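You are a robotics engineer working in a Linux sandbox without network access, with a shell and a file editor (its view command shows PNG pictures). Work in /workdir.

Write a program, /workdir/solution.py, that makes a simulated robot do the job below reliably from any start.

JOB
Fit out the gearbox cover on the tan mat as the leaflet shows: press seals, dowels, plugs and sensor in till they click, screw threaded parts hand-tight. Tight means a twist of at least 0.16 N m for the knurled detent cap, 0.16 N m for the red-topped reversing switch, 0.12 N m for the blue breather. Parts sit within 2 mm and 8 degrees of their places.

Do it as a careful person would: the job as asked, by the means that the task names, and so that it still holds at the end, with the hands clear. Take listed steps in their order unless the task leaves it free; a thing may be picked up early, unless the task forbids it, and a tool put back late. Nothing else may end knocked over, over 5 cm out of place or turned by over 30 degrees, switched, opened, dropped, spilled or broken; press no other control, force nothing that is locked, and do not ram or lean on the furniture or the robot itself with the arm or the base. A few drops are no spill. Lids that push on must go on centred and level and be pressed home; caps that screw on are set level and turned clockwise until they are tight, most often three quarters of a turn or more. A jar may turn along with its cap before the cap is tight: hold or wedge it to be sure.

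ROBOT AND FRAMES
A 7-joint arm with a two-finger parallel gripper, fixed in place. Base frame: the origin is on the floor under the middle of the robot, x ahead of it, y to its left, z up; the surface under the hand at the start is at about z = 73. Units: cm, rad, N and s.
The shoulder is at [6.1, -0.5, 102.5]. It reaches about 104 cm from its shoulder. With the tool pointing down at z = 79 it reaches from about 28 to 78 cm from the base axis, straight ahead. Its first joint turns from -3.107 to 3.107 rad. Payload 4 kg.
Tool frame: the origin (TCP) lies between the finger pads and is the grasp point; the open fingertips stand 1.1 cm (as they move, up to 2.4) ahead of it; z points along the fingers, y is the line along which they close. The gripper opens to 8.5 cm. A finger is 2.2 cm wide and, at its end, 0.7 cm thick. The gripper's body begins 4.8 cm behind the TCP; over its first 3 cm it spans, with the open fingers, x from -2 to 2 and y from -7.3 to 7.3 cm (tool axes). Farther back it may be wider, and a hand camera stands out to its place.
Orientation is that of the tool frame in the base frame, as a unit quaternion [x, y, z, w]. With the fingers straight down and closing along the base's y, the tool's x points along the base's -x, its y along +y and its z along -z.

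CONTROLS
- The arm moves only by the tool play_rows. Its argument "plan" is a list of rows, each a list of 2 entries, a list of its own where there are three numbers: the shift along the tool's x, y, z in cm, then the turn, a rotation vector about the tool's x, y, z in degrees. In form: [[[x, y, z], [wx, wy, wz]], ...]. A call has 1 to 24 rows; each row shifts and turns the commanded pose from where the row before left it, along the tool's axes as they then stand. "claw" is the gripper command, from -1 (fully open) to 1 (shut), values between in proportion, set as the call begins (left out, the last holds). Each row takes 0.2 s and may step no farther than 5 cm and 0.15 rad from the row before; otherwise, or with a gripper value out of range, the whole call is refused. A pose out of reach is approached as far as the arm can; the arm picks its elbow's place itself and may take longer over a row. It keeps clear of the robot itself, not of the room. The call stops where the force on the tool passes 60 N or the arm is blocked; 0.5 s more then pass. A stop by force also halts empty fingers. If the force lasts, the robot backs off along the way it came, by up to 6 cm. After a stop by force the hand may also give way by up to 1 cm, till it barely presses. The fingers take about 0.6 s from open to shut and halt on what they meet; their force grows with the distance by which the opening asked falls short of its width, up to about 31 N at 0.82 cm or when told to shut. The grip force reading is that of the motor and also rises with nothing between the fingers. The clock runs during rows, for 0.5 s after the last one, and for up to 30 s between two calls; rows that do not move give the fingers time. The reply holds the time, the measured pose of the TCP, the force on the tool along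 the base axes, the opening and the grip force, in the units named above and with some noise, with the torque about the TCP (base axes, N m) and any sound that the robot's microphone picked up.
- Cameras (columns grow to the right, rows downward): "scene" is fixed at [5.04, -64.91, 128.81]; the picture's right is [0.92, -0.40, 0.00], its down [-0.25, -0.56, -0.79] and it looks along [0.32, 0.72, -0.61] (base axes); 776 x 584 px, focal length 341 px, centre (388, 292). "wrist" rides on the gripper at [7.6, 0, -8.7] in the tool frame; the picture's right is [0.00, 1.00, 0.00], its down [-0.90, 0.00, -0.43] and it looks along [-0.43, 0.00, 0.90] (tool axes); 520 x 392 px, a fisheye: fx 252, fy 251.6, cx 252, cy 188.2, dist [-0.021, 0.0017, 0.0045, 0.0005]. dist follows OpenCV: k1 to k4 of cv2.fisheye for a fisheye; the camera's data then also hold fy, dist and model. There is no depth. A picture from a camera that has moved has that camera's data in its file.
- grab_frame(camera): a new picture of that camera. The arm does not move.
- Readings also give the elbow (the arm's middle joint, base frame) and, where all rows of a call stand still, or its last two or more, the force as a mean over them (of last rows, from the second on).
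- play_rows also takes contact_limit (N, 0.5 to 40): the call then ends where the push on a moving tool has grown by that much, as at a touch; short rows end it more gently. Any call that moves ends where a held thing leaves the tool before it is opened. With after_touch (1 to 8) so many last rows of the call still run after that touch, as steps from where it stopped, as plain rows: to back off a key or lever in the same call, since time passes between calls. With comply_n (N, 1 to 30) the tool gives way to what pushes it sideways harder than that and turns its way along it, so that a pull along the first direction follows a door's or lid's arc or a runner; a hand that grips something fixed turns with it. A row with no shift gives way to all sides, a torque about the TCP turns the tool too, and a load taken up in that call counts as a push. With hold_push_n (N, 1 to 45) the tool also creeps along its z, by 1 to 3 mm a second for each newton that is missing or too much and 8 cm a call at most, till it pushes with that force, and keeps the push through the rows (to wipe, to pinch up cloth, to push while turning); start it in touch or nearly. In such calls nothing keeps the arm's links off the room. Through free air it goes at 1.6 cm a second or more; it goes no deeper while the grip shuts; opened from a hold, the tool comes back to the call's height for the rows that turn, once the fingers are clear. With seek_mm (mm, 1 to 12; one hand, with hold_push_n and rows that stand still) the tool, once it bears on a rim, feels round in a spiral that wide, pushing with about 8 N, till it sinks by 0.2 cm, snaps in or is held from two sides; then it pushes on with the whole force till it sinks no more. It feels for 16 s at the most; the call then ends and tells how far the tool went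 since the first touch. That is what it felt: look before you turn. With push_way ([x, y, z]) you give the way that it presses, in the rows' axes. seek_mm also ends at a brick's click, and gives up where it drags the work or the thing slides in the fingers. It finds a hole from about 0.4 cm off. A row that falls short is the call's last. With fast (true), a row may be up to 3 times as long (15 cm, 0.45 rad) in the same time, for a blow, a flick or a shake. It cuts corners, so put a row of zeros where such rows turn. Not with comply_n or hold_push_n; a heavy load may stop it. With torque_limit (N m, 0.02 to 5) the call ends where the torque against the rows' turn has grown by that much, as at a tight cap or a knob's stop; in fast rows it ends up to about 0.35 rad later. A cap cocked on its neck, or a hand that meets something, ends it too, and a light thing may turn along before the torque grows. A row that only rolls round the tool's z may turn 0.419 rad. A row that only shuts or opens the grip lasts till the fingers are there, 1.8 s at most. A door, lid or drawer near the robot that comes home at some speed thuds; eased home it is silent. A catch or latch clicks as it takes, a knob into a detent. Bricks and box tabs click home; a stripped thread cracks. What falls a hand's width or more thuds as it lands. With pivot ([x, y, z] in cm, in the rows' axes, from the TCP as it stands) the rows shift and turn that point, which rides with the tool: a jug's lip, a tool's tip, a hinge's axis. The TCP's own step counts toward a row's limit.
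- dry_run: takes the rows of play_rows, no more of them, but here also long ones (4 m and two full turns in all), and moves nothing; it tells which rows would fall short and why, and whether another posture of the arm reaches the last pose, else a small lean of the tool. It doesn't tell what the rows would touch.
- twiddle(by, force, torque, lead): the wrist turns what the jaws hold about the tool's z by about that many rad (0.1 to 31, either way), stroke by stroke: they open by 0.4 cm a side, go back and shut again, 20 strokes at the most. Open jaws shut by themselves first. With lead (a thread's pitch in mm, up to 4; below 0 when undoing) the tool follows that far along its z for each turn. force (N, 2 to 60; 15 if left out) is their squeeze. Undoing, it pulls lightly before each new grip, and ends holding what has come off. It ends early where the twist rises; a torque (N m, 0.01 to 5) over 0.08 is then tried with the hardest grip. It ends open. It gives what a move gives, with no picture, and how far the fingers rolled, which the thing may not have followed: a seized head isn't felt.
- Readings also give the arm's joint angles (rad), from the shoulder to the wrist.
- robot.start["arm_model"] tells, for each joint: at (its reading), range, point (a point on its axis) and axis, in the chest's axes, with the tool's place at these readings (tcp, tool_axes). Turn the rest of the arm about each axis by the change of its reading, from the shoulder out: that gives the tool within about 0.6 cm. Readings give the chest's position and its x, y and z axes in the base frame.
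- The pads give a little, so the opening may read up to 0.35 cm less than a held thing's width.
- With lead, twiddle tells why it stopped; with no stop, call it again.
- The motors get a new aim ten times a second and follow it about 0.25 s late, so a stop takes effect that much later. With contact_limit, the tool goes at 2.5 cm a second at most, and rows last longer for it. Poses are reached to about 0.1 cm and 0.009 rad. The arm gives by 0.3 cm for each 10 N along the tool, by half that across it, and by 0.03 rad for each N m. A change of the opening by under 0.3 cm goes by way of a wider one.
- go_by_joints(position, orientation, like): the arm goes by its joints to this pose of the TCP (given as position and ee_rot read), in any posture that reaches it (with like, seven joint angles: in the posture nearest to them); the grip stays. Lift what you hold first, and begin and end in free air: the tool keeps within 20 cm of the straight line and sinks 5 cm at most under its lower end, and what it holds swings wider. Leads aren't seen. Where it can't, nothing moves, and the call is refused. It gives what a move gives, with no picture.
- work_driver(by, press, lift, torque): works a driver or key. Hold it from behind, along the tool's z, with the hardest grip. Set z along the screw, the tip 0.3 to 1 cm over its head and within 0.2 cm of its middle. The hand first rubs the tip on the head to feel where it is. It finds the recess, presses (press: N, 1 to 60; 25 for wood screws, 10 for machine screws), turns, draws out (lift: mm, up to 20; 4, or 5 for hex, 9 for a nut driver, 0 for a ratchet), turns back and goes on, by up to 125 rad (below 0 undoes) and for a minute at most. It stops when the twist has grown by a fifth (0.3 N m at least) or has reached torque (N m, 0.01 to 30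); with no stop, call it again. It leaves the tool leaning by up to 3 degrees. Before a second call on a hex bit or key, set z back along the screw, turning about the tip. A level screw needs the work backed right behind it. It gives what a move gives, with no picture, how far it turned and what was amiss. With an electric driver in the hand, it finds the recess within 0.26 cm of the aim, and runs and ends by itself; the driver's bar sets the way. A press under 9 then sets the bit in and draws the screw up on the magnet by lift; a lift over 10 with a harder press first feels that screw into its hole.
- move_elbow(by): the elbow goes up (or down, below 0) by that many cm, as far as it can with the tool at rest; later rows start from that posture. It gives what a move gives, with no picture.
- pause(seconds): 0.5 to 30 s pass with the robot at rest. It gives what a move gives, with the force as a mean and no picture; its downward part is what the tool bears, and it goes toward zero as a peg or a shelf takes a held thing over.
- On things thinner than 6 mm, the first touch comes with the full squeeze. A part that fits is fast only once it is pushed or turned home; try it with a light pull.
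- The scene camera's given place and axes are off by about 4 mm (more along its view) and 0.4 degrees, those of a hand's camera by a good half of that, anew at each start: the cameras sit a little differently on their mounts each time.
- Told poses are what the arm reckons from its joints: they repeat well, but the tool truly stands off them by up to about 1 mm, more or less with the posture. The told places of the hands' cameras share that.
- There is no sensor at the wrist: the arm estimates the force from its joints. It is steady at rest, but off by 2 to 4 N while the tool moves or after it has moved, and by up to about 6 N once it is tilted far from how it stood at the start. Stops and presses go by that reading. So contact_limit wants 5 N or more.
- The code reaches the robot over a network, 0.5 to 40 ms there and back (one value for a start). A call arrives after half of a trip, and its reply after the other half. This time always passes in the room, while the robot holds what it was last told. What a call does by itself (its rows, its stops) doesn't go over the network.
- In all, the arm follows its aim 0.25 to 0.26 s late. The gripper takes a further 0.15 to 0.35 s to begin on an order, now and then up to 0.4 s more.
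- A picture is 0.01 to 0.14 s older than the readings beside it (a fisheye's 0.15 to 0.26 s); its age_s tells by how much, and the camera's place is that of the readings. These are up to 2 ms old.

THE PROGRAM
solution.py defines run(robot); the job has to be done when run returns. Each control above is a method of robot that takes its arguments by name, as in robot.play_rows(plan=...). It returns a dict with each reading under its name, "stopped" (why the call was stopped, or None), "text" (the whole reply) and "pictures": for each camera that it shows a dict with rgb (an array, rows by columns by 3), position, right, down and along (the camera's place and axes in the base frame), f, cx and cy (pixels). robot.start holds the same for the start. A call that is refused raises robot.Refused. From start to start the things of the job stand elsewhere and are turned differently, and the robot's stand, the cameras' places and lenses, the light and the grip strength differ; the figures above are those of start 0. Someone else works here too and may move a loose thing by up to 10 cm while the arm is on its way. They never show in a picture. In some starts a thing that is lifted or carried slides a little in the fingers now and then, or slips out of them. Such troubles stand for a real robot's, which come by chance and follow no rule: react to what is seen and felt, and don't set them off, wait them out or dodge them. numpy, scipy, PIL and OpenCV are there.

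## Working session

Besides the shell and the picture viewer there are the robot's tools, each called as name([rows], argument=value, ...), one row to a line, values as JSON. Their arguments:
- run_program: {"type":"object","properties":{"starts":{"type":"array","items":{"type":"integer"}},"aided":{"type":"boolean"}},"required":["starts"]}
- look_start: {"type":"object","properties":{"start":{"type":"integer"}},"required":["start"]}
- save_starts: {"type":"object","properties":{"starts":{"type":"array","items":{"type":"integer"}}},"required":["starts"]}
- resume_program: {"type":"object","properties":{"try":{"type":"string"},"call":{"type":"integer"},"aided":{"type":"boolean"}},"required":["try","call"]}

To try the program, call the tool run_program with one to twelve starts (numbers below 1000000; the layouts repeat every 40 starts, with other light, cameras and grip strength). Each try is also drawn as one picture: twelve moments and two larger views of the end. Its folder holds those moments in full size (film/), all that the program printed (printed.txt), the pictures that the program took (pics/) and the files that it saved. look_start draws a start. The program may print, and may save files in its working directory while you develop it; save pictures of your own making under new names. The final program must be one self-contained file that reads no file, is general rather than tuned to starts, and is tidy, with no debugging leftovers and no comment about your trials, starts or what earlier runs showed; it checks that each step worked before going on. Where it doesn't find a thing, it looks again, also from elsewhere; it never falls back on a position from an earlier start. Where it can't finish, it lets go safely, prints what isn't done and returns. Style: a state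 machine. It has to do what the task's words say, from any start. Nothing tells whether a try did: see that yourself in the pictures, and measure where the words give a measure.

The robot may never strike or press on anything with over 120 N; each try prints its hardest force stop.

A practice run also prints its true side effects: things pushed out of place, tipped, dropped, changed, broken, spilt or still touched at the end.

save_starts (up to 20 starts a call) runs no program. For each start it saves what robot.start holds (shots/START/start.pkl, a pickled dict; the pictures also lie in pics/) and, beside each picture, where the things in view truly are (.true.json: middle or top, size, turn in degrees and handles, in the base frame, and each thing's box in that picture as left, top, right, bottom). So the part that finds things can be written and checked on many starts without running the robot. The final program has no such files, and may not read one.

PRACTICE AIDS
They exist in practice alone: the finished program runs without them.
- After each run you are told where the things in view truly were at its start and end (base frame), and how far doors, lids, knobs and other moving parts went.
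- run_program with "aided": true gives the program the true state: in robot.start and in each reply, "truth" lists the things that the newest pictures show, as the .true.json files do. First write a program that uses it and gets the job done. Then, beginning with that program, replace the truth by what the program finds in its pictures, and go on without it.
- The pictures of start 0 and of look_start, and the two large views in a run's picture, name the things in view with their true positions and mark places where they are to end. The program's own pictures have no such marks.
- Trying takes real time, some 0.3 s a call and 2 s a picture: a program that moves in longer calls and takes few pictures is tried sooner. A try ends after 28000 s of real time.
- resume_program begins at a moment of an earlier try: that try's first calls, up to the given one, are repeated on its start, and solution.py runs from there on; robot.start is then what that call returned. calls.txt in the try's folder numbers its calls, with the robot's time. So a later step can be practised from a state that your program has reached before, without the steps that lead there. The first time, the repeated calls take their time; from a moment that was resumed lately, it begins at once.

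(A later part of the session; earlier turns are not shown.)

```bash
cd /workdir; cat src/30_vision.py src/35_search.py
```

```text
# ---------------------------------------------------------------- seeing parts

# Each surface's colour against the mat's, as three clouds. A cloud is its share, then the
# mean and the spread of lightness, redness and blueness.
COLOURS = {
    "mat": ((0.62, 0.10, 0.00, 0.00, 0.05, 0.02, 0.02),
            (0.35, 0.10, 0.00, 0.00, 0.05, 0.02, 0.02),
            (0.03, -0.13, 0.00, 0.00, 0.10, 0.02, 0.02)),
    "bench": ((0.66, 0.30, -0.02, 0.22, 0.06, 0.02, 0.02),
              (0.19, 0.15, -0.01, 0.08, 0.05, 0.02, 0.03),
              (0.15, 0.22, -0.01, 0.14, 0.06, 0.02, 0.03)),
    "other mat": ((0.60, -0.07, -0.30, 0.06, 0.06, 0.02, 0.02),
                  (0.32, -0.07, -0.27, 0.06, 0.08, 0.04, 0.02),
                  (0.08, -0.25, -0.28, 0.05, 0.12, 0.03, 0.02)),
    "beyond": ((0.44, -0.14, -0.01, 0.25, 0.14, 0.02, 0.03),
               (0.29, -0.07, -0.29, 0.06, 0.06, 0.02, 0.02),
               (0.27, -0.68, -0.01, 0.12, 0.36, 0.02, 0.07)),
    "fixture": ((0.49, 0.44, -0.03, 0.22, 0.22, 0.02, 0.03),
                (0.39, -0.16, -0.01, 0.07, 0.25, 0.02, 0.12),
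                (0.12, -0.14, -0.08, -0.39, 0.19, 0.03, 0.10)),
    "steel": ((0.59, -0.03, -0.01, 0.12, 0.20, 0.02, 0.07),
              (0.23, 0.50, -0.03, 0.19, 0.23, 0.03, 0.04),
              (0.18, -0.36, 0.13, 0.13, 0.20, 0.11, 0.04)),
    "mirror": ((0.74, -0.12, 0.00, 0.00, 0.13, 0.02, 0.04),
               (0.18, 0.03, -0.01, 0.11, 0.14, 0.02, 0.05),
               (0.08, 0.37, -0.03, 0.18, 0.17, 0.04, 0.04)),
    "stem": ((0.45, 0.00, 0.00, 0.04, 0.11, 0.02, 0.06),
             (0.30, 0.23, -0.02, 0.19, 0.24, 0.02, 0.04),
             (0.25, -0.30, 0.00, 0.11, 0.15, 0.02, 0.07)),
    "cage": ((0.63, -0.19, -0.02, 0.13, 0.34, 0.02, 0.08),
             (0.26, -0.14, -0.04, -0.10, 0.32, 0.02, 0.08),
             (0.11, 0.49, -0.08, 0.01, 0.14, 0.04, 0.13)),
    "black": ((0.63, -0.50, -0.01, 0.01, 0.33, 0.02, 0.05),
              (0.25, -0.41, -0.01, 0.16, 0.21, 0.02, 0.03),
              (0.12, -1.12, -0.02, 0.08, 0.18, 0.03, 0.04)),
    "grey": ((0.50, 0.50, -0.02, 0.23, 0.13, 0.02, 0.02),
             (0.29, 0.04, -0.01, 0.18, 0.25, 0.02, 0.03),
             (0.21, -0.23, 0.00, 0.11, 0.34, 0.02, 0.05)),
    "brown": ((0.64, -0.21, 0.28, 0.06, 0.16, 0.03, 0.02),
              (0.19, -0.19, 0.09, 0.03, 0.18, 0.07, 0.04),
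              (0.17, -0.79, 0.22, -0.01, 0.17, 0.06, 0.03)),
    "green": ((0.37, -0.33, -0.20, -0.07, 0.34, 0.10, 0.06),
              (0.37, -0.56, -0.49, -0.22, 0.26, 0.07, 0.04),
              (0.26, -0.54, -0.66, -0.32, 0.21, 0.06, 0.04)),
    "knurl": ((0.68, -0.37, 0.02, -0.28, 0.10, 0.02, 0.07),
              (0.27, -0.14, 0.01, -0.07, 0.11, 0.02, 0.06),
              (0.05, 0.00, -0.05, -0.18, 0.12, 0.03, 0.06)),
    "brass": ((0.70, -0.12, -0.05, -0.22, 0.21, 0.03, 0.06),
              (0.17, 0.42, -0.15, -0.13, 0.13, 0.04, 0.08),
              (0.12, 0.52, -0.07, 0.19, 0.09, 0.03, 0.07)),
    "blue": ((0.45, -0.08, 0.07, 0.78, 0.10, 0.02, 0.07),
             (0.42, -0.14, 0.07, 0.48, 0.29, 0.02, 0.12),
             (0.13, -0.07, 0.02, 0.14, 0.19, 0.02, 0.09)),
    "red": ((0.41, -0.02, 0.25, 0.11, 0.30, 0.15, 0.05),
            (0.39, -0.11, 0.67, 0.09, 0.11, 0.08, 0.03),
            (0.20, -0.47, 0.56, 0.05, 0.14, 0.12, 0.03)),
    "yellow": ((0.45, 0.14, -0.11, -0.34, 0.10, 0.04, 0.10),
               (0.30, -0.19, -0.03, -0.17, 0.22, 0.03, 0.11),
               (0.26, -0.26, -0.09, -0.46, 0.17, 0.03, 0.09)),
    "cup": ((0.57, 0.01, -0.11, -0.45, 0.15, 0.02, 0.06),
            (0.22, 0.15, -0.09, -0.26, 0.10, 0.05, 0.06),
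            (0.21, -0.50, -0.10, -0.58, 0.17, 0.03, 0.09)),
}
LYING_LOOKS = {"knurl": "brass"}
TELLING = ("brown", "green", "blue", "red")
LIKE_COVER = ("steel", "stem", "mirror")
SHINY = LIKE_COVER + ("cage", "brass")
EDGE_WEIGHT = 20.0
ANY_COLOUR = 2.5
DOUBT = 1.0
CHANGE = 1.0
GLARE = np.float32([0.6, np.inf, np.inf])
SAME_COLOUR = np.float32([0.1, 0.03, 0.04])


def window(image, corner, size):
    """A piece of an image, zero beyond its border."""
    return cv2.warpAffine(image, np.float32([[1, 0, -corner[0]], [0, 1, -corner[1]]]), tuple(size),
                          flags=cv2.INTER_NEAREST)


def paint(canvas, view, part, corner=0, scale=1):
    """Draws a part, far prisms first, each face with a value of its own; gives the values' looks."""
    def fill(points, look):
        looks.append(look)
        pixels = ((view.project(points) - corner + 0.5) * scale - 0.5) * 16
        cv2.fillConvexPoly(canvas, cv2.convexHull(pixels.round().astype(np.int32)), len(looks) - 1, shift=4)

    looks = ["hole"]
    level = (view.eye - part.foot) @ part.axes[:, 2]
    for prism in sorted(part.kind.stack, key=lambda p: -abs((p.low + p.high) / 2 - level)):
        wall = LYING_LOOKS.get(prism.wall, prism.wall) if abs(part.axes[2, 2]) < 0.7 else prism.wall
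        fill(np.vstack([part.place(prism.outline, z) for z in (prism.low, prism.high)]), wall)
        if not prism.low < level < prism.high:
            z, marks = (prism.high, prism.above) if level > prism.low else (prism.low, prism.below)
            if prism.face != prism.wall:
                fill(part.place(prism.outline, z), prism.face)
            for radius, look in marks:
                fill(part.place(radius * CIRCLE, z), look)
    return looks


def silhouette(view, parts):
    """The pixels that the parts cover, and those next to them."""
    canvas = np.zeros(view.grey.shape, np.uint8)
    for part in parts:
        paint(canvas, view, part)
    return cv2.dilate(canvas, np.ones((5, 5), np.uint8)) > 0


def edges(layers, soften):
    """The layers' edges as vectors at twice their angle, so that the sign of a step doesn't count."""
    slopes = [cv2.Sobel(layer, -1, 1, 0, scale=0.125) + 1j * cv2.Sobel(layer, -1, 0, 1, scale=0.125)
              for layer in layers]
    doubled = sum(slope * slope for slope in slopes)
    doubled = doubled / (np.sqrt(abs(doubled)) + 1e-6) / (np.sqrt(abs(doubled)) * soften + 1)
    return np.dstack([doubled.real, doubled.imag]).astype(np.float32)


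class Scene:
    """A view in colours relative to the mat's, with the odds of each look at each pixel.

    The cover and the rack are left out, unless there is an earlier view from the same place to
    compare with; so are foreign things, and fitted parts but for those that it shows too.
    """

    def __init__(self, view, station, earlier=None, shown=()):
        self.view, self.known = view, {}
        rows, columns = view.grey.shape
        pixels = np.stack(np.meshgrid(np.arange(columns), np.arange(rows)), -1)
        table = view.on_level(pixels, TABLE)
        local = station.cover.to_local(table)
        covered = silhouette(view, station.bosses + list(shown))
        for solid in station.fixtures:
            covered |= solid.hides(view.eye, table, 0.2)
        left_out = station.foreign + [part for part in station.fitted if part not in shown]
        free = (view.free > 0) & ~silhouette(view, left_out)
        self.uncovered = free & ~covered
        self.usable = free & ~station.leaflet.hides(view.eye, table, 0.3)
        self.open = self.uncovered & self.usable
        on_mat = self.uncovered & inside(local, *MAT, 0.5)
        self.colours, self.dazzled = self.relative(on_mat), on_mat & (view.rgb.min(2) > 240)
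        grounds = {"mat": inside(local, *MAT, -0.3), "other mat": inside(local, *OTHER_MAT, -0.4),
                   "bench": inside(local, *BENCH, -0.4) & ~inside(local, *MAT, 0.3) & ~inside(local, *OTHER_MAT, 0.5),
                   "beyond": ~inside(local, *BENCH, 0.4)}
        grounds = {"fixture": covered, **{name: where & ~covered for name, where in grounds.items()}}
        self.ground = np.max([np.where(where, self.likelihood(name), 0) for name, where in grounds.items()], 0)
        light, red, blue = np.moveaxis(self.colours, 2, 0)
        self.edges = edges([light, 2 * red, 2 * blue], 5.0)
        self.changed = self.compared = np.zeros((rows, columns), bool)
        if earlier:
            pixels = earlier.project(view.on_level(pixels, CASTING[2] + 0.4))
            bare = covered & self.usable & earlier.sees(pixels)
            self.compare(sample(Scene(earlier, station).colours, pixels), bare)
        self.ground = np.maximum(self.ground, ANY_COLOUR)
        self.edges *= self.open[..., None]
        self.explain([])

    def compare(self, before, bare):
        """Takes the colours that these pixels had before as their ground."""
        near = np.ones((3, 3), np.uint8)
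        off = np.maximum(cv2.erode(before, near) - self.colours, self.colours - cv2.dilate(before, near))
        off = np.square(np.maximum(off, 0) / SAME_COLOUR).sum(-1)
        self.ground = np.where(bare, -np.log(SAME_COLOUR.prod() * (1 + off / 7) ** 5), self.ground)
        self.edges[bare & (cv2.dilate(off, near) < 3)] = 0
        self.open, self.compared = self.open | bare, bare
        self.changed = bare & (cv2.morphologyEx(off, cv2.MORPH_CLOSE, np.ones((5, 5), np.uint8)) > 8)

    def relative(self, on_mat):
        """Lightness, redness and blueness against the mat nearby."""
        rgb = cv2.GaussianBlur(self.view.rgb, (0, 0), 0.6) + 1
        hue = np.log(rgb[..., [0, 2]] / rgb[..., [1]])
        tan = on_mat & self.open if (on_mat & self.open).any() else self.view.free > 0
        weight = np.float32(on_mat & (np.linalg.norm(hue - np.median(hue[tan], 0), axis=2) < 0.11))
        mat = ((cv2.GaussianBlur(rgb * weight[..., None], (0, 0), 14) + 1e-3 * np.median(rgb[tan], 0))
               / (cv2.GaussianBlur(weight, (0, 0), 14) + 1e-3)[..., None])
        red, green, blue = np.moveaxis(rgb / mat, 2, 0)
        light = (red + green + blue) / 3
        return np.stack([np.log(light + 0.1), (red - green + (blue - green) / 3) / (light + 0.2),
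                         (blue - green) / (light + 0.2)], -1)

    def likelihood(self, name):
        total, colours = 0, np.minimum(self.colours, GLARE)
        for cloud in np.float32(COLOURS[name]):
            off = np.square((colours - cloud[1:4]) / cloud[4:]).sum(-1)
            total = total + cloud[0] / cloud[4:].prod() * (1 + off / 7) ** -5
        return np.log(total + 1e-2)

    def odds(self, look):
        """Log odds of a look against the ground; before a fixture only a telling colour counts."""
        if look not in self.known:
            odds = np.clip(self.likelihood(look) - self.ground, -3, 3) - DOUBT
            odds = np.where(self.compared & (look in LIKE_COVER), np.maximum(odds, -DOUBT), odds)
            odds = np.where(self.dazzled & (look in SHINY), np.maximum(odds, 0), odds)
            odds = np.where(self.changed, np.maximum(odds, CHANGE), odds)
            self.known[look] = np.float32(np.where(self.open, odds, np.maximum(odds, 0) * (look in TELLING)))
        return self.known[look]

    def explain(self, parts):
        """Keeps the pixels of these parts out of further matches."""
        self.unexplained = np.float32(self.usable & ~silhouette(self.view, parts))

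    def oddities(self, kinds):
        """The unexplained pixels that look like one of these kinds."""
        looks = set().union(*(kind.looks for kind in kinds)) - {"hole"}
        return np.float32(np.max([self.odds(look) for look in looks], 0) > 1) * self.unexplained

    def shows(self, point, steepness=0.6):
        ray, (column, row) = point - self.view.eye, self.view.project(point)
        return -ray[2] > steepness * np.linalg.norm(ray) and -20 < column < 540 and -20 < row < 330

    def shows_well(self, part):
        clear = sample(self.unexplained * self.open, self.view.project(part.corners)).mean()
        return self.shows(part.middle, 0.7) and clear > 0.7 and np.linalg.norm(part.middle - self.view.eye) < 36

    def match(self, part, shifts, by_colour=True):
        """For the part at each of the shifts: how well it fits, and the pixels that it would show."""
        view = self.view
        pixels = view.project(part.corners)
        corner = np.floor(pixels.min(0)).astype(int) - 2
        size = np.ceil(pixels.max(0)).astype(int) + 3 - corner
        canvas = np.zeros(3 * size[::-1], np.uint8)
        looks = paint(canvas, view, part, corner, 3)
        layers = {value: cv2.resize(np.float32(canvas == value), tuple(size), interpolation=cv2.INTER_AREA)
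                  for value in np.flatnonzero(np.bincount(canvas.ravel()))}
        moves = view.project(part.middle + shifts) - view.project(part.middle)
        low = np.floor(moves.min(0)).astype(int) - 2
        span = np.ceil(moves.max(0)).astype(int) + 2 - low

        unexplained = window(self.unexplained, corner + low, size + span)

        def correlate(image, layer):
            piece = (window(image, corner + low, size + span).T * unexplained.T).T
            return cv2.matchTemplate(piece, layer, cv2.TM_CCORR)

        fit = EDGE_WEIGHT * correlate(self.edges, edges(layers.values(), 0.0))
        fit += sum(correlate(self.odds(looks[value]), layer) for value, layer in layers.items()
                   if by_colour and looks[value] != "hole")
        shown = correlate(self.open.view(np.uint8), 1 - layers[0])
        return sample(np.dstack([fit, shown]), moves - low, cv2.INTER_CUBIC).T


def find_leaflet(scenes, cover):
    """The front middle and turn of the leaflet's white stand, in the cover's frame."""
    front, side = np.arange(-20.0, 21, 2), np.arange(0.5, 16, 1.0)
    half = np.full(len(side), LEAFLET_HALF)
    edge = np.vstack([np.c_[0 * front, front], np.c_[side, half], np.c_[side, -half]])
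    inward = np.repeat([[0.5, 0], [0, -0.5], [0, 0.5]], [len(front), len(side), len(side)], 0)
    places = box_points((8, 17), (-12, 12), (TABLE, TABLE), 0.25)[::2]
    best = (0.0, None)
    for angle in np.radians(np.arange(-7, 7.5, 1.0)):
        total = 0
        for scene in scenes:
            whiteness = np.where(scene.uncovered, np.clip(scene.colours[..., 2] / 0.15, 0, 1), np.nan)
            sides = [np.c_[edge + way * inward, 0 * edge[:, 0]] @ turn_z(angle).T for way in (1, -1)]
            inner, outer = (sample(whiteness, scene.view.project(cover.to_base(places[:, None] + s))) for s in sides)
            total = total + np.nansum(inner - outer, 1)
        best = max(best, (total.max(), (*places[total.argmax(), :2], angle)), key=lambda option: option[0])
    return best[1] if best[0] > 15 else None


def resting(kind, point, axes):
    """A part with these axes that rests on the level of the point, its middle above it."""
    part = Part(kind, np.zeros(3), axes)
    return part.moved(point - at_height(part.middle, part.floor))


def pointing(azimuth, slope, roll):
    return Rotation.from_euler("ZYZ", [azimuth, np.pi / 2 - slope, roll]).as_matrix()


def stances(kind, upright):
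    """The axes with which a part can rest on the mat: standing, or else lying and on its head."""
    if upright:
        return [turn_z(a) for a in np.radians(np.arange(0, {SENSOR: 360, SWITCH: 60}.get(kind, 1), 30))]
    rolls = (-np.pi / 2, np.pi / 2, np.pi) if kind is SENSOR else (np.pi / 6,)
    turns = np.radians(np.arange(0, 180 if kind.reversible else 360, 22.5))
    lying = [pointing(turn, slope, roll) for turn in turns for slope in kind.rests for roll in rolls]
    topsy = not kind.reversible and kind not in (PLUNGER, SENSOR)
    return lying + [axes @ np.diag([1, -1, -1]) for axes in stances(kind, True) if topsy]


def attitudes(kind):
    """Axes in all directions, for a part that has fallen onto something."""
    rolls = np.arange(6) * np.pi / 3 if kind is SENSOR else [0.0]
    slopes = np.radians(np.arange(0 if kind.reversible else -90, 91, 22.5))
    return [pointing(turn, slope, roll) for slope in slopes for roll in rolls
            for turn in np.linspace(0, 2 * np.pi, int(14 * np.cos(slope)) + 1, endpoint=False)]


def best_shift(scenes, part, shifts):
    fit, shown = sum(scene.match(part, shifts) for scene in scenes)
    best = fit.argmax()
    return part.moved(shifts[best], float(fit[best]), float(shown[best]))


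def refine(scenes, part, reach=0.6):
    """Fits a part's place closely, and its turn about the vertical where that shows."""
    part = best_shift(scenes, part, level_grid(reach, 0.1))
    if part.kind.flats or abs(part.axes[2, 2]) < 0.95:
        for step in np.radians([16, 8, 4, 2]):
            turned = [part.turned(angle, part.middle) for angle in (-step, 0, step)]
            part = max((best_shift(scenes, p, level_grid(0.4, 0.05)) for p in turned), key=lambda p: p.score)
    return best_shift(scenes, part, level_grid(0.16, 0.02))


def best_stance(scenes, kind, place, upright, reach):
    """The best match of a kind round a place, or None where no picture shows it."""
    near = [scene for scene in scenes if scene.shows(place)]
    shifts = level_grid(reach, 0.16)
    tries = [best_shift(near, resting(kind, place, axes), shifts) for axes in stances(kind, upright) if near]
    return max(tries, key=lambda part: part.score, default=None)


def edge_fit(scenes, part):
    return sum(scene.match(part, np.zeros((1, 3)), by_colour=False)[0, 0] for scene in scenes)


def right_way(scenes, part):
    """The part or the same turned over, where its ends differ in edges that only close pictures show."""
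    slope = abs(part.axes[2, 2])
    if not part.kind.turnover or (len(part.kind.stack) > 1 and slope < 0.8):
        return part
    ends = sorted((part, refine(scenes, part.flipped(), 0.3)), key=lambda end: -end.axes[2, 2])
    close = [scene for scene in scenes if np.linalg.norm(scene.view.eye - part.middle) < 25]
    up, down = (edge_fit(close, end) for end in ends)
    end = ends[int(down > up * part.kind.turnover ** slope)]
    return end.moved(0.0, max(end.score, part.score), end.shown)


def identify(scenes, part):
    """Tells whether a part stands, lies or is on its head, and fits it closely."""
    def merit(fit):
        return (fit.score + 3 * edge_fit(near, fit)) * (1.05 if fit.standing else 1)

    kind, place = part.kind, at_height(part.middle, part.floor)
    near = [scene for scene in scenes if scene.shows(place)]
    if not near:
        return part
    tries = [best_shift(near, resting(kind, place, axes), level_grid(1.6, 0.16))
             for axes in stances(kind, True) + stances(kind, False)]
    by_slope = {round(fit.axes[2, 2], 2): fit for fit in sorted(tries, key=lambda fit: fit.score)}
    return right_way(near, max((refine(near, fit) for fit in by_slope.values()), key=merit))


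def convincing(part):
    if part is None:
        return False
    if part.on_mat:
        return part.score > max(100, 0.6 * part.shown)
    return part.score > max(500, min(0.8 * part.shown, 1200 + 0.3 * part.shown))


def still_there(part):
    return part.score > -0.5 * part.shown


def seems_to_lie(scene, part):
    """Whether a part that is taken to stand fits a close picture clearly better in another stance."""
    other = part.standing and best_stance([scene], part.kind, at_height(part.middle, TABLE), False, 1.6)
    return bool(other) and other.score - part.score > 0.15 * max(part.shown, other.shown)


def tumbled(scenes, kind, middle):
    """The best match of a kind near a point, at any height and in any attitude."""
    def cube(reach):
        return box_points(*[(-reach, reach)] * 3, reach / 5)

    def around(middle, axes):
        return Part(kind, middle - axes[:, 2] * kind.length / 2, axes)

    near = [scene for scene in scenes if scene.shows(middle)]
    if len(near) < 2:
        return None
    fits = sorted((best_shift(near, around(middle, axes), cube(1.5)) for axes in attitudes(kind)),
                  key=lambda fit: fit.score)[-3:]
    for step in np.radians([12, 12, 6, 3]):
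        spins = Rotation.from_rotvec(step * np.vstack([np.zeros(3), np.eye(3), -np.eye(3)])).as_matrix()
        fits = [max((best_shift(near, around(fit.middle, spin @ fit.axes), cube(0.4)) for spin in spins),
                    key=lambda fit: fit.score) for fit in fits]
    fit = max(fits, key=lambda fit: fit.score)
    if fit.floor < TABLE + 0.4:
        fit = refine(near, resting(kind, at_height(fit.middle, TABLE), fit.axes))
    return right_way(near, fit)


def odd_points(scenes, station, kind):
    """The points on and round the cover at which most pictures show something like a kind."""
    points = station.cover.to_base(box_points((-13, 14), (-26, 20), (TABLE + 0.7, 80), 0.5))
    oddness = sum(sample(cv2.GaussianBlur(scene.oddities([kind]), (0, 0), 6), scene.view.project(points))
                  for scene in scenes)
    for _ in range(3):
        point = points[oddness.argmax()]
        if oddness.max() > 0.5:
            yield point
        oddness[np.linalg.norm((points - point)[:, :2], axis=1) < 3] = 0


def find_fallen(scenes, station, kind, expected=()):
    """Finds one part of a kind: on the mat, or where it has fallen onto or against something."""
    found = find_parts(scenes, station, [kind])
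    for scene in scenes:
        scene.explain(station.loose)
    found = found or [identify(scenes, part) for part in expected]
    points = [part.middle for part in found] + list(odd_points(scenes, station, kind))
    options = found + [tumbled(scenes, kind, point) for point in points]
    options = [part for part in options if convincing(part) and station.can_hold(part)]
    return max(options, key=lambda part: part.score * (1.15 if part in found else 1), default=None)


def bench_map(scenes, station, masks):
    """A grid of points over the bench, and how far the pictures' masks cover each of them."""
    x, y = np.meshgrid(np.arange(*BENCH[0], 0.25), np.arange(*BENCH[1], 0.25))
    points = station.cover.to_base(np.stack([x, y, 0 * x + TABLE + 1], -1))
    covered = np.zeros(x.shape, np.float32)
    for scene, mask in zip(scenes, masks):
        rays = points - scene.view.eye
        steep = -rays[..., 2] > 0.6 * np.linalg.norm(rays, axis=-1)
        seen = sample(mask, scene.view.project(points)) * steep
        covered = np.maximum(covered, cv2.GaussianBlur(np.float32(seen), (0, 0), 2))
    return points, covered


def odd_places(scenes, station, kinds):
    """Places on the bench where something unexplained shows."""
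    points, oddness = bench_map(scenes, station, [scene.oddities(kinds) for scene in scenes])
    places = []
    while oddness.max() > 0.45 and len(places) < 60:
        row, column = np.unravel_index(oddness.argmax(), oddness.shape)
        places.append(at_height(points[row, column], TABLE))
        cv2.circle(oddness, (int(column), int(row)), 11, 0, -1)
    return places


def find_foreign(scenes, station):
    """What stands on the other mat and is none of the parts, as round posts."""
    for scene in scenes:
        scene.explain(station.loose)
    masks = [scene.unexplained * scene.open * (scene.ground < ANY_COLOUR + 1) for scene in scenes]
    points, oddness = bench_map(scenes, station, masks)
    count, blobs = cv2.connectedComponents(np.uint8((oddness > 0.6) & (station.unknown.gap(points) < -0.5)))
    circles = (cv2.minEnclosingCircle(np.float32(points[blobs == blob][:, :2])) for blob in range(1, count))
    return [Part(Kind("foreign thing", [drum(radius, 0, 3.0, "steel", "steel")]), at_height(middle, TABLE))
            for middle, radius in circles if radius > 0.6]


def find_parts(scenes, station, wanted):
    """Finds the wanted kinds, the clearest first, in what the known parts leave unexplained."""
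    wanted, found = list(wanted), []

    def propose(kind, place, upright):
        part = best_stance(scenes, kind, place, upright, 2.9)
        if convincing(part) and station.can_hold(part):
            pool.append((part, place, upright, len(found)))

    for upright in (True, False):
        for scene in scenes:
            scene.explain(station.loose + found)
        pool = []
        for place in odd_places(scenes, station, wanted) if wanted else []:
            for kind in dict.fromkeys(wanted):
                propose(kind, place, upright)
        while pool and wanted:
            pool.sort(key=lambda entry: entry[0].score - 0.5 * entry[0].shown)
            part, place, upright, age = pool.pop()
            if part.kind not in wanted:
                continue
            if all(np.linalg.norm(other.middle - part.middle) > 7 for other in found[age:]):
                part = identify(scenes, part)
                if not station.can_hold(part):
                    continue
                found.append(part)
                wanted.remove(part.kind)
                for scene in scenes:
                    scene.explain(station.loose + found)
            propose(part.kind, place, upright)
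    return found
```

```bash
cd /workdir; cat src/10_base.py
```

```text
"""Fit out the gearbox cover in the order of its leaflet.

Units are cm, rad and N. The cover's frame has its origin midway between the dowel
bores, x towards the leaflet and y to the left; heights are those of the base frame.
"""
from collections import namedtuple

import cv2
import numpy as np
from scipy.optimize import least_squares
from scipy.spatial.transform import Rotation

TABLE = 73.0
UP = np.array([0.0, 0.0, 1.0])

Bore = namedtuple("Bore", "x y rim radius boss")
BORES = {
    "large": Bore(0.2, 8.8, 76.94, 2.41, 3.0),
    "small": Bore(3.4, 1.6, 76.94, 1.81, 2.4),
    "detent": Bore(5.0, -4.6, 78.54, 0.79, 1.5),
    "vent": Bore(1.2, -9.8, 78.23, 0.65, 1.2),
    "switch": Bore(-5.2, -11.2, 77.62, 0.85, 1.6),
    "sensor": Bore(-1.8, -3.6, 78.02, 0.85, 1.4),
    "dowel 1": Bore(-5.8, 12.7, 77.33, 0.73, 1.3),
    "dowel 2": Bore(5.8, -12.7, 77.33, 0.73, 1.3),
    "port 1": Bore(6.4, 6.2, 77.23, 1.07, 1.6),
    "port 2": Bore(-6.0, 7.0, 77.23, 1.07, 1.6),
    "port 3": Bore(-5.2, 1.8, 77.23, 1.07, 1.6),
}


# ---------------------------------------------------------------- geometry

def wrap(angle):
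    return (angle + np.pi) % (2 * np.pi) - np.pi


def turn_z(angle):
    c, s = np.cos(angle), np.sin(angle)
    return np.array([[c, -s, 0.0], [s, c, 0.0], [0.0, 0.0, 1.0]])


def flat(angle):
    return np.array([np.cos(angle), np.sin(angle), 0.0])


def at_height(point, z):
    return np.array([point[0], point[1], z], float)


def ring(count):
    angles = np.linspace(0, 2 * np.pi, count, endpoint=False)
    return np.stack([np.cos(angles), np.sin(angles), 0 * angles], 1)


def box_points(xs, ys, zs, step):
    """A grid of points that fills a box."""
    axes = [np.linspace(a, b, int(abs(b - a) / step) + 2) for a, b in (xs, ys, zs)]
    return np.stack(np.meshgrid(*axes), -1).reshape(-1, 3)


def level_grid(reach, step):
    values = np.arange(-reach, reach + step / 2, step)
    return np.stack(np.meshgrid(values, values, [0.0]), -1).reshape(-1, 3)


class Frame:
    """A level frame: a place on the floor plan and a turn about the vertical."""

    def __init__(self, x, y, angle):
        self.origin, self.angle, self.axes = np.array([x, y, 0.0]), angle, turn_z(angle)

    def to_base(self, points):
        return np.asarray(points, float) @ self.axes.T + self.origin

    def to_local(self, points):
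        return (np.asarray(points, float) - self.origin) @ self.axes


# ---------------------------------------------------------------- the arm

SHOULDER = np.array([6.1, -0.5, 102.5])
WRIST_TO_TCP = 30.95
UPPER_ARM, FOREARM = 42.1, 31.4
ARM_SPAN, SPARE_SPAN = (24.0, 72.0), 0.7
MAX_SWIVEL, MAX_BEND = 2.6, 1.95
FULL_OPENING = 8.5

# Heading is the direction in which the hand camera stands off the tool's axis;
# tilt swings the fingers towards that side, about the line along which they close.
Pose = namedtuple("Pose", "point heading tilt")


def tool_axes(heading, tilt):
    c, s = np.cos(tilt), np.sin(tilt)
    return turn_z(heading) @ np.array([[c, 0.0, s], [0.0, -1.0, 0.0], [s, 0.0, -c]])


def bearing_of(point):
    return np.arctan2(point[1] - SHOULDER[1], point[0] - SHOULDER[0])


def wrist_of(pose):
    return pose.point - WRIST_TO_TCP * tool_axes(pose.heading, pose.tilt)[:, 2]


def reachable(pose, stretch=0.0):
    """Whether the arm reaches a pose with its elbow up, within the range of its wrist."""
    wrist = wrist_of(pose)
    span, bearing = np.linalg.norm(wrist - SHOULDER), bearing_of(wrist)
    if not ARM_SPAN[0] < span < ARM_SPAN[1] + stretch or abs(pose.heading - bearing) > MAX_SWIVEL:
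        return False
    slope = (np.arcsin((wrist[2] - SHOULDER[2]) / span)
             - np.arccos((span ** 2 + FOREARM ** 2 - UPPER_ARM ** 2) / (2 * span * FOREARM)))
    forearm = np.cos(slope) * flat(bearing) + np.sin(slope) * UP
    return forearm @ (pose.point - wrist) > WRIST_TO_TCP * np.cos(MAX_BEND)


def within_reach(pose):
    """The pose, shifted level by as much as the arm's length asks."""
    x, y, z = wrist_of(pose) - SHOULDER
    limits = np.sqrt(np.maximum(np.square(np.add(ARM_SPAN, [0, SPARE_SPAN])) - z * z, 1))
    out = np.hypot(x, y)
    return shifted(pose, np.array([x, y, 0]) * (np.clip(out, *limits) / out - 1))


def fingertip(opening):
    """How far the fingertips stand ahead of the TCP."""
    return np.sqrt(32.5 - (opening / 2 - 0.63) ** 2) - 3.3


def between(a, b, share):
    return Pose(*(u + (v - u) * share for u, v in zip(a, b)))


def shifted(pose, shift):
    return pose._replace(point=pose.point + shift)


class Arm:
    """Moves the tool through poses and keeps the newest readings."""

    STILL = [[0.0, 0.0, 0.0], [0.0, 0.0, 0.0]]

    def __init__(self, robot):
        self.robot = robot
        self.sounds = []
        self.read(robot.start)

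    def read(self, reply, last_heading=None):
        """The heading is counted on from the last one, or else from the wrist joint's angle."""
        self.point = np.array(reply["position"], float)
        self.axes = Rotation.from_quat(reply["ee_rot"]).as_matrix()
        self.opening, self.squeeze = reply["grip_width"], reply["grip_force"]
        self.joints = reply["joint angles"]
        self.stopped = reply["stopped"]
        self.sounds += [line for line in reply["text"].split("\n") if line.startswith("heard")]
        heading = np.arctan2(self.axes[0, 1], -self.axes[1, 1])
        expected = bearing_of(self.point) + self.joints[6] if last_heading is None else last_heading
        heading = expected + wrap(heading - expected)
        tilt = np.arctan2(self.axes[:, 2] @ flat(heading), -self.axes[2, 2])
        self.pose = Pose(self.point, heading, tilt)

    def heard(self, *words):
        return any(word in sound for sound in self.sounds for word in words)

    def play(self, rows, opening=None, **options):
        if opening is not None:
            options["claw"] = float(np.clip(1 - 2 * opening / FULL_OPENING, -1, 1))
        for first in range(0, len(rows), 24):
            self.read(self.robot.play_rows(plan=rows[first:first + 24], **options), self.pose.heading)
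            if self.stopped:
                return False
        return True

    def wait(self, rows=1, **options):
        return self.play([self.STILL] * rows, **options)

    def go(self, *poses, step=4.5, rest=0, **options):
        """Along straight lines through the poses; False if the call was stopped."""
        poses = (self.pose,) + poses
        lengths = [max(np.linalg.norm(b.point - a.point) / step,
                       np.hypot(b.heading - a.heading, b.tilt - a.tilt) / 0.125) + 1e-6
                   for a, b in zip(poses, poses[1:])]
        way = np.r_[0, np.cumsum(lengths)]
        table = np.array([np.r_[pose.point, pose.heading, pose.tilt] for pose in poses])
        rows, point, axes = [], self.point, self.axes
        for at in np.linspace(0, way[-1], int(way[-1]) + 2)[1:]:
            via = np.array([np.interp(at, way, column) for column in table.T])
            spin = Rotation.from_matrix(axes.T @ tool_axes(*via[3:])).as_rotvec()
            spin *= min(1.0, 0.148 / (np.linalg.norm(spin) + 1e-9))
            rows.append([(axes.T @ (via[:3] - point)).tolist(), np.degrees(spin).tolist()])
            point, axes = via[:3], axes @ Rotation.from_rotvec(spin).as_matrix()
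        return self.play(rows + [self.STILL] * rest, **options)

    def back_off(self, distance, step, **options):
        """Straight back along the fingers, whichever way the hand leans."""
        count = int(np.ceil(distance / step))
        return self.play([[[0.0, 0.0, -distance / count], [0.0, 0.0, 0.0]]] * count, **options)

    def settle(self, pose, within=0.05):
        """Works off what friction leaves of a move."""
        for _ in range(3):
            if np.linalg.norm((self.point - pose.point)[:2]) < within:
                break
            self.go(pose)

    def unfold(self, point):
        """To a point in free air, with the elbow up and the wrist joint in mid-range."""
        heading = bearing_of(point)
        try:
            self.read(self.robot.go_by_joints(
                position=[float(v) for v in point],
                orientation=Rotation.from_matrix(tool_axes(heading, 0)).as_quat().tolist(),
                like=[float(heading), 0.3, 0.0, 1.5, 0.0, 1.3, 0.0]))
        except self.robot.Refused:
            self.go(Pose(point, heading, 0.0))


# ---------------------------------------------------------------- the hand camera

def finger_boxes(opening):
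    """The gripper's moving parts as (x, y, z) ranges in the tool frame."""
    half, tip = opening / 2, fingertip(opening)
    for side in (-1, 1):
        for wide, inner, outer, low, high in ((1.1, 0.0, 0.7, 0.0, 3.8),
                                              (1.1, 0.7, 1.35, 0.65, 2.0),
                                              (1.2, 0.7, 1.9, 2.0, 3.2),
                                              (1.35, 0.7, 2.5, 3.2, 4.4),
                                              (1.95, 0.1, 1.4, 3.85, 5.3)):
            yield (-wide, wide), (side * (half + inner), side * (half + outer)), (tip - high, tip - low)


class View:
    """One picture of the hand camera. The mount is its shift and turn from the told place."""

    def __init__(self, picture, arm, mount):
        self.picture = picture
        self.rgb = np.asarray(picture["rgb"], np.float32)
        self.grey = np.log(cv2.GaussianBlur(self.rgb.mean(2), (0, 0), 0.6) + 12)
        self.pose, self.tool, self.opening = arm.pose, (arm.point, arm.axes), arm.opening
        self.remount(mount)
        self.free = self.unblocked()

    def remount(self, mount):
        told = np.stack([self.picture[key] for key in ("right", "down", "along")], 1)
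        self.eye = self.picture["position"] + told @ mount[:3]
        self.axes = told @ Rotation.from_rotvec(mount[3:]).as_matrix()

    def lens(self, angle):
        k, square = self.picture["dist"], angle * angle
        return 1 + square * (k[0] + square * (k[1] + square * (k[2] + square * k[3])))

    def project(self, points):
        p, pic = (points - self.eye) @ self.axes, self.picture
        off = np.hypot(p[..., 0], p[..., 1]) + 1e-9
        angle = np.minimum(np.arctan2(off, p[..., 2]), 1.5)
        scale = angle * self.lens(angle) / off
        return np.stack([pic["cx"] + pic["f"] * scale * p[..., 0],
                         pic["cy"] + pic["fy"] * scale * p[..., 1]], -1)

    def rays(self, pixels):
        pic = self.picture
        x, y = (pixels[..., 0] - pic["cx"]) / pic["f"], (pixels[..., 1] - pic["cy"]) / pic["fy"]
        angle = bent = np.hypot(x, y) + 1e-9
        for _ in range(3):
            angle = bent / self.lens(angle)
        scale = np.sin(angle) / bent
        return np.stack([x * scale, y * scale, np.cos(angle)], -1) @ self.axes.T

    def on_level(self, pixels, z):
        rays = self.rays(pixels)
        return self.eye + rays * ((z - self.eye[2]) / np.minimum(rays[..., 2], -1e-3))[..., None]

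    def unblocked(self):
        """The pixels that show neither the gripper nor the lens's dark rim."""
        rows, columns = self.grey.shape
        free = np.zeros((rows, columns), np.uint8)
        cv2.circle(free, (int(self.picture["cx"]), int(self.picture["cy"])), 258, 1, -1)
        free[[0, -1]] = free[:, [0, -1]] = 0
        point, axes = self.tool
        knuckle = fingertip(self.opening) - 4.3
        links = [((-2.0, 2.0), (y, y + 2.5), (-9.0, knuckle)) for y in (-7.5, -5.0, 2.5, 5.0)]
        links.append(((-2.0, 2.0), (-2.5, 2.5), (-9.0, -4.6)))
        for box in links + list(finger_boxes(self.opening)):
            pixels = self.project(point + box_points(*box, 2.0) @ axes.T)
            cv2.fillConvexPoly(free, cv2.convexHull(pixels.round().astype(np.int32)), 0)
        return cv2.erode(free, np.ones((5, 5), np.uint8)).astype(np.float32)

    def sees(self, pixels):
        return sample(self.free, pixels) > 0.99


def sample(image, pixels, method=cv2.INTER_LINEAR):
    """Interpolated values of an image at an array of pixel places."""
    shape, count = pixels.shape[:-1], pixels[..., 0].size
    grid = np.zeros((count // 1024 + 1, 1024, 2), np.float32)
    grid.reshape(-1, 2)[:count] = pixels.reshape(-1, 2)
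    values = cv2.remap(image, grid, None, method)
    return values.reshape(-1, *image.shape[2:])[:count].reshape(shape + image.shape[2:])


# ---------------------------------------------------------------- finding the cover

def bore_centre(cover, name):
    bore = BORES[name]
    return cover.to_base([bore.x, bore.y, bore.rim])


def search_cover(view):
    """Matches the pattern of dark bores; gives the best frame and its score."""
    cell, half = 0.25, 220
    corner = view.on_level(np.array([view.picture["cx"], view.picture["cy"] - 30]), 77.4)[:2] - half * cell
    x, y = np.meshgrid(*(corner[:, None] + cell * np.arange(2 * half)))
    maps = {}
    for name, bore in BORES.items():
        pixels = view.project(np.stack([x, y, 0 * x + bore.rim], -1))
        grey, seen = sample(view.grey, pixels), view.sees(pixels)
        sides = []
        for way in ring(8):
            grid = np.zeros((41, 41), np.float32)
            for radius, sign in ((bore.radius + 0.25, 1), (bore.radius - 0.4, -1)):
                column, row = (20 + way[:2] * radius / cell).round().astype(int)
                grid[row, column] += sign
            sides.append(cv2.filter2D(grey, -1, grid))
        contrast = np.sort(sides, 0)[:3].mean(0)
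        maps[name] = np.clip(contrast / (0.15 if bore.radius > 1.5 else 0.35), 0, 1) * seen
    maps = {name: cv2.dilate(m.astype(np.float32), np.ones((3, 3))) + 0.2 * m.astype(np.float32)
            for name, m in maps.items()}
    best = (-1.0, None)
    for angle in np.radians(np.arange(-180, 180, 1.5)):
        total = np.zeros((2 * half - 120,) * 2, np.float32)
        for name, bore in BORES.items():
            column, row = (60 + turn_z(angle)[:2, :2] @ [bore.x, bore.y] / cell).round().astype(int)
            total += maps[name][row:row + len(total), column:column + len(total)]
        _, score, _, place = cv2.minMaxLoc(total)
        if score > best[0]:
            best = (score, Frame(*(corner + (np.array(place) + 60) * cell), angle))
    return best[1], best[0] / (1.2 * len(BORES))


def rim_shift(view, cover):
    """The level shift of the cover at which its rims stand out best in one picture."""
    shifts, total = level_grid(1.8, 0.15), 0
    for name, bore in BORES.items():
        outer, inner = (view.project(bore_centre(cover, name) + shifts[:, None] + radius * ring(16))
                        for radius in (bore.radius + 0.15, bore.radius - 0.15))
        contrast = np.tanh((sample(view.grey, outer) - sample(view.grey, inner)) / 0.4)
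        total = total + (contrast * view.sees(outer) * view.sees(inner)).sum(1)
    return shifts[total.argmax()]


def rim_pixels(view, centre, radius, reach):
    """Where a bore's dark inside meets its bright rim, within reach of the expected circle."""
    ways, radii = ring(32), radius + np.linspace(-reach, reach, 25)
    pixels = view.project(centre + ways[:, None] * radii[:, None])
    slope = np.gradient(np.exp(sample(view.grey, pixels)), axis=1)
    peak = slope.max(1, keepdims=True)
    weight = np.clip(slope - 0.6 * peak, 0, None) + 1e-9
    good = (view.sees(pixels).all(1) & (peak[:, 0] > 0.35 * np.median(peak))
            & (peak[:, 0] > 0) & (abs(slope.argmax(1) - 12) < 12))
    found = (weight * radii).sum(1) / weight.sum(1)
    return view.project(centre + ways * found[:, None])[good]


def rim_misfit(view, pixels, centre, radius):
    """Distances in pixels of rim points from a circle; blur may widen all of them alike."""
    off = np.linalg.norm(view.on_level(pixels, centre[2]) - centre, axis=1) - radius
    return (off - 0.8 * off.mean()) * view.picture["f"] / np.linalg.norm(centre - view.eye)


def fit_cover(views, cover, mount):
    """Refines the cover's frame and the camera's mount together.

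    Also gives how far the picture that agrees least would have the cover shifted.
    """
    values = np.r_[cover.origin[:2], cover.angle, mount]
    spread = np.r_[[0.3] * 3, [0.004] * 3]

    def apply(values):
        for view in views:
            view.remount(values[3:])
        return Frame(*values[:3])

    def misfit(values):
        frame = apply(values)
        parts = [rim_misfit(view, pixels, bore_centre(frame, name), BORES[name].radius)
                 for view, name, pixels in rims]
        return np.concatenate(parts + [values[3:] / spread])

    for reach in (0.45, 0.4, 0.3, 0.2):
        frame = apply(values)
        shifts = [rim_shift(view, frame) if reach > 0.35 else 0 for view in views]
        rims = [(view, name, rim_pixels(view, bore_centre(frame, name) + shift, bore.radius, reach))
                for view, shift in zip(views, shifts) for name, bore in BORES.items()]
        rims = [rim for rim in rims if len(rim[2]) >= 26]
        if len(rims) < 5:
            return cover, mount, np.inf
        values = least_squares(misfit, values, loss="soft_l1", f_scale=0.3,
                               x_scale=np.r_[0.1, 0.1, 0.01, spread], max_nfev=15).x
    frame = apply(values)
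    facing = [view for view in views if np.linalg.norm((view.eye - frame.origin)[:2]) < 12]
    return frame, values[3:], max((np.linalg.norm(rim_shift(view, frame)) for view in facing), default=0.0)
```

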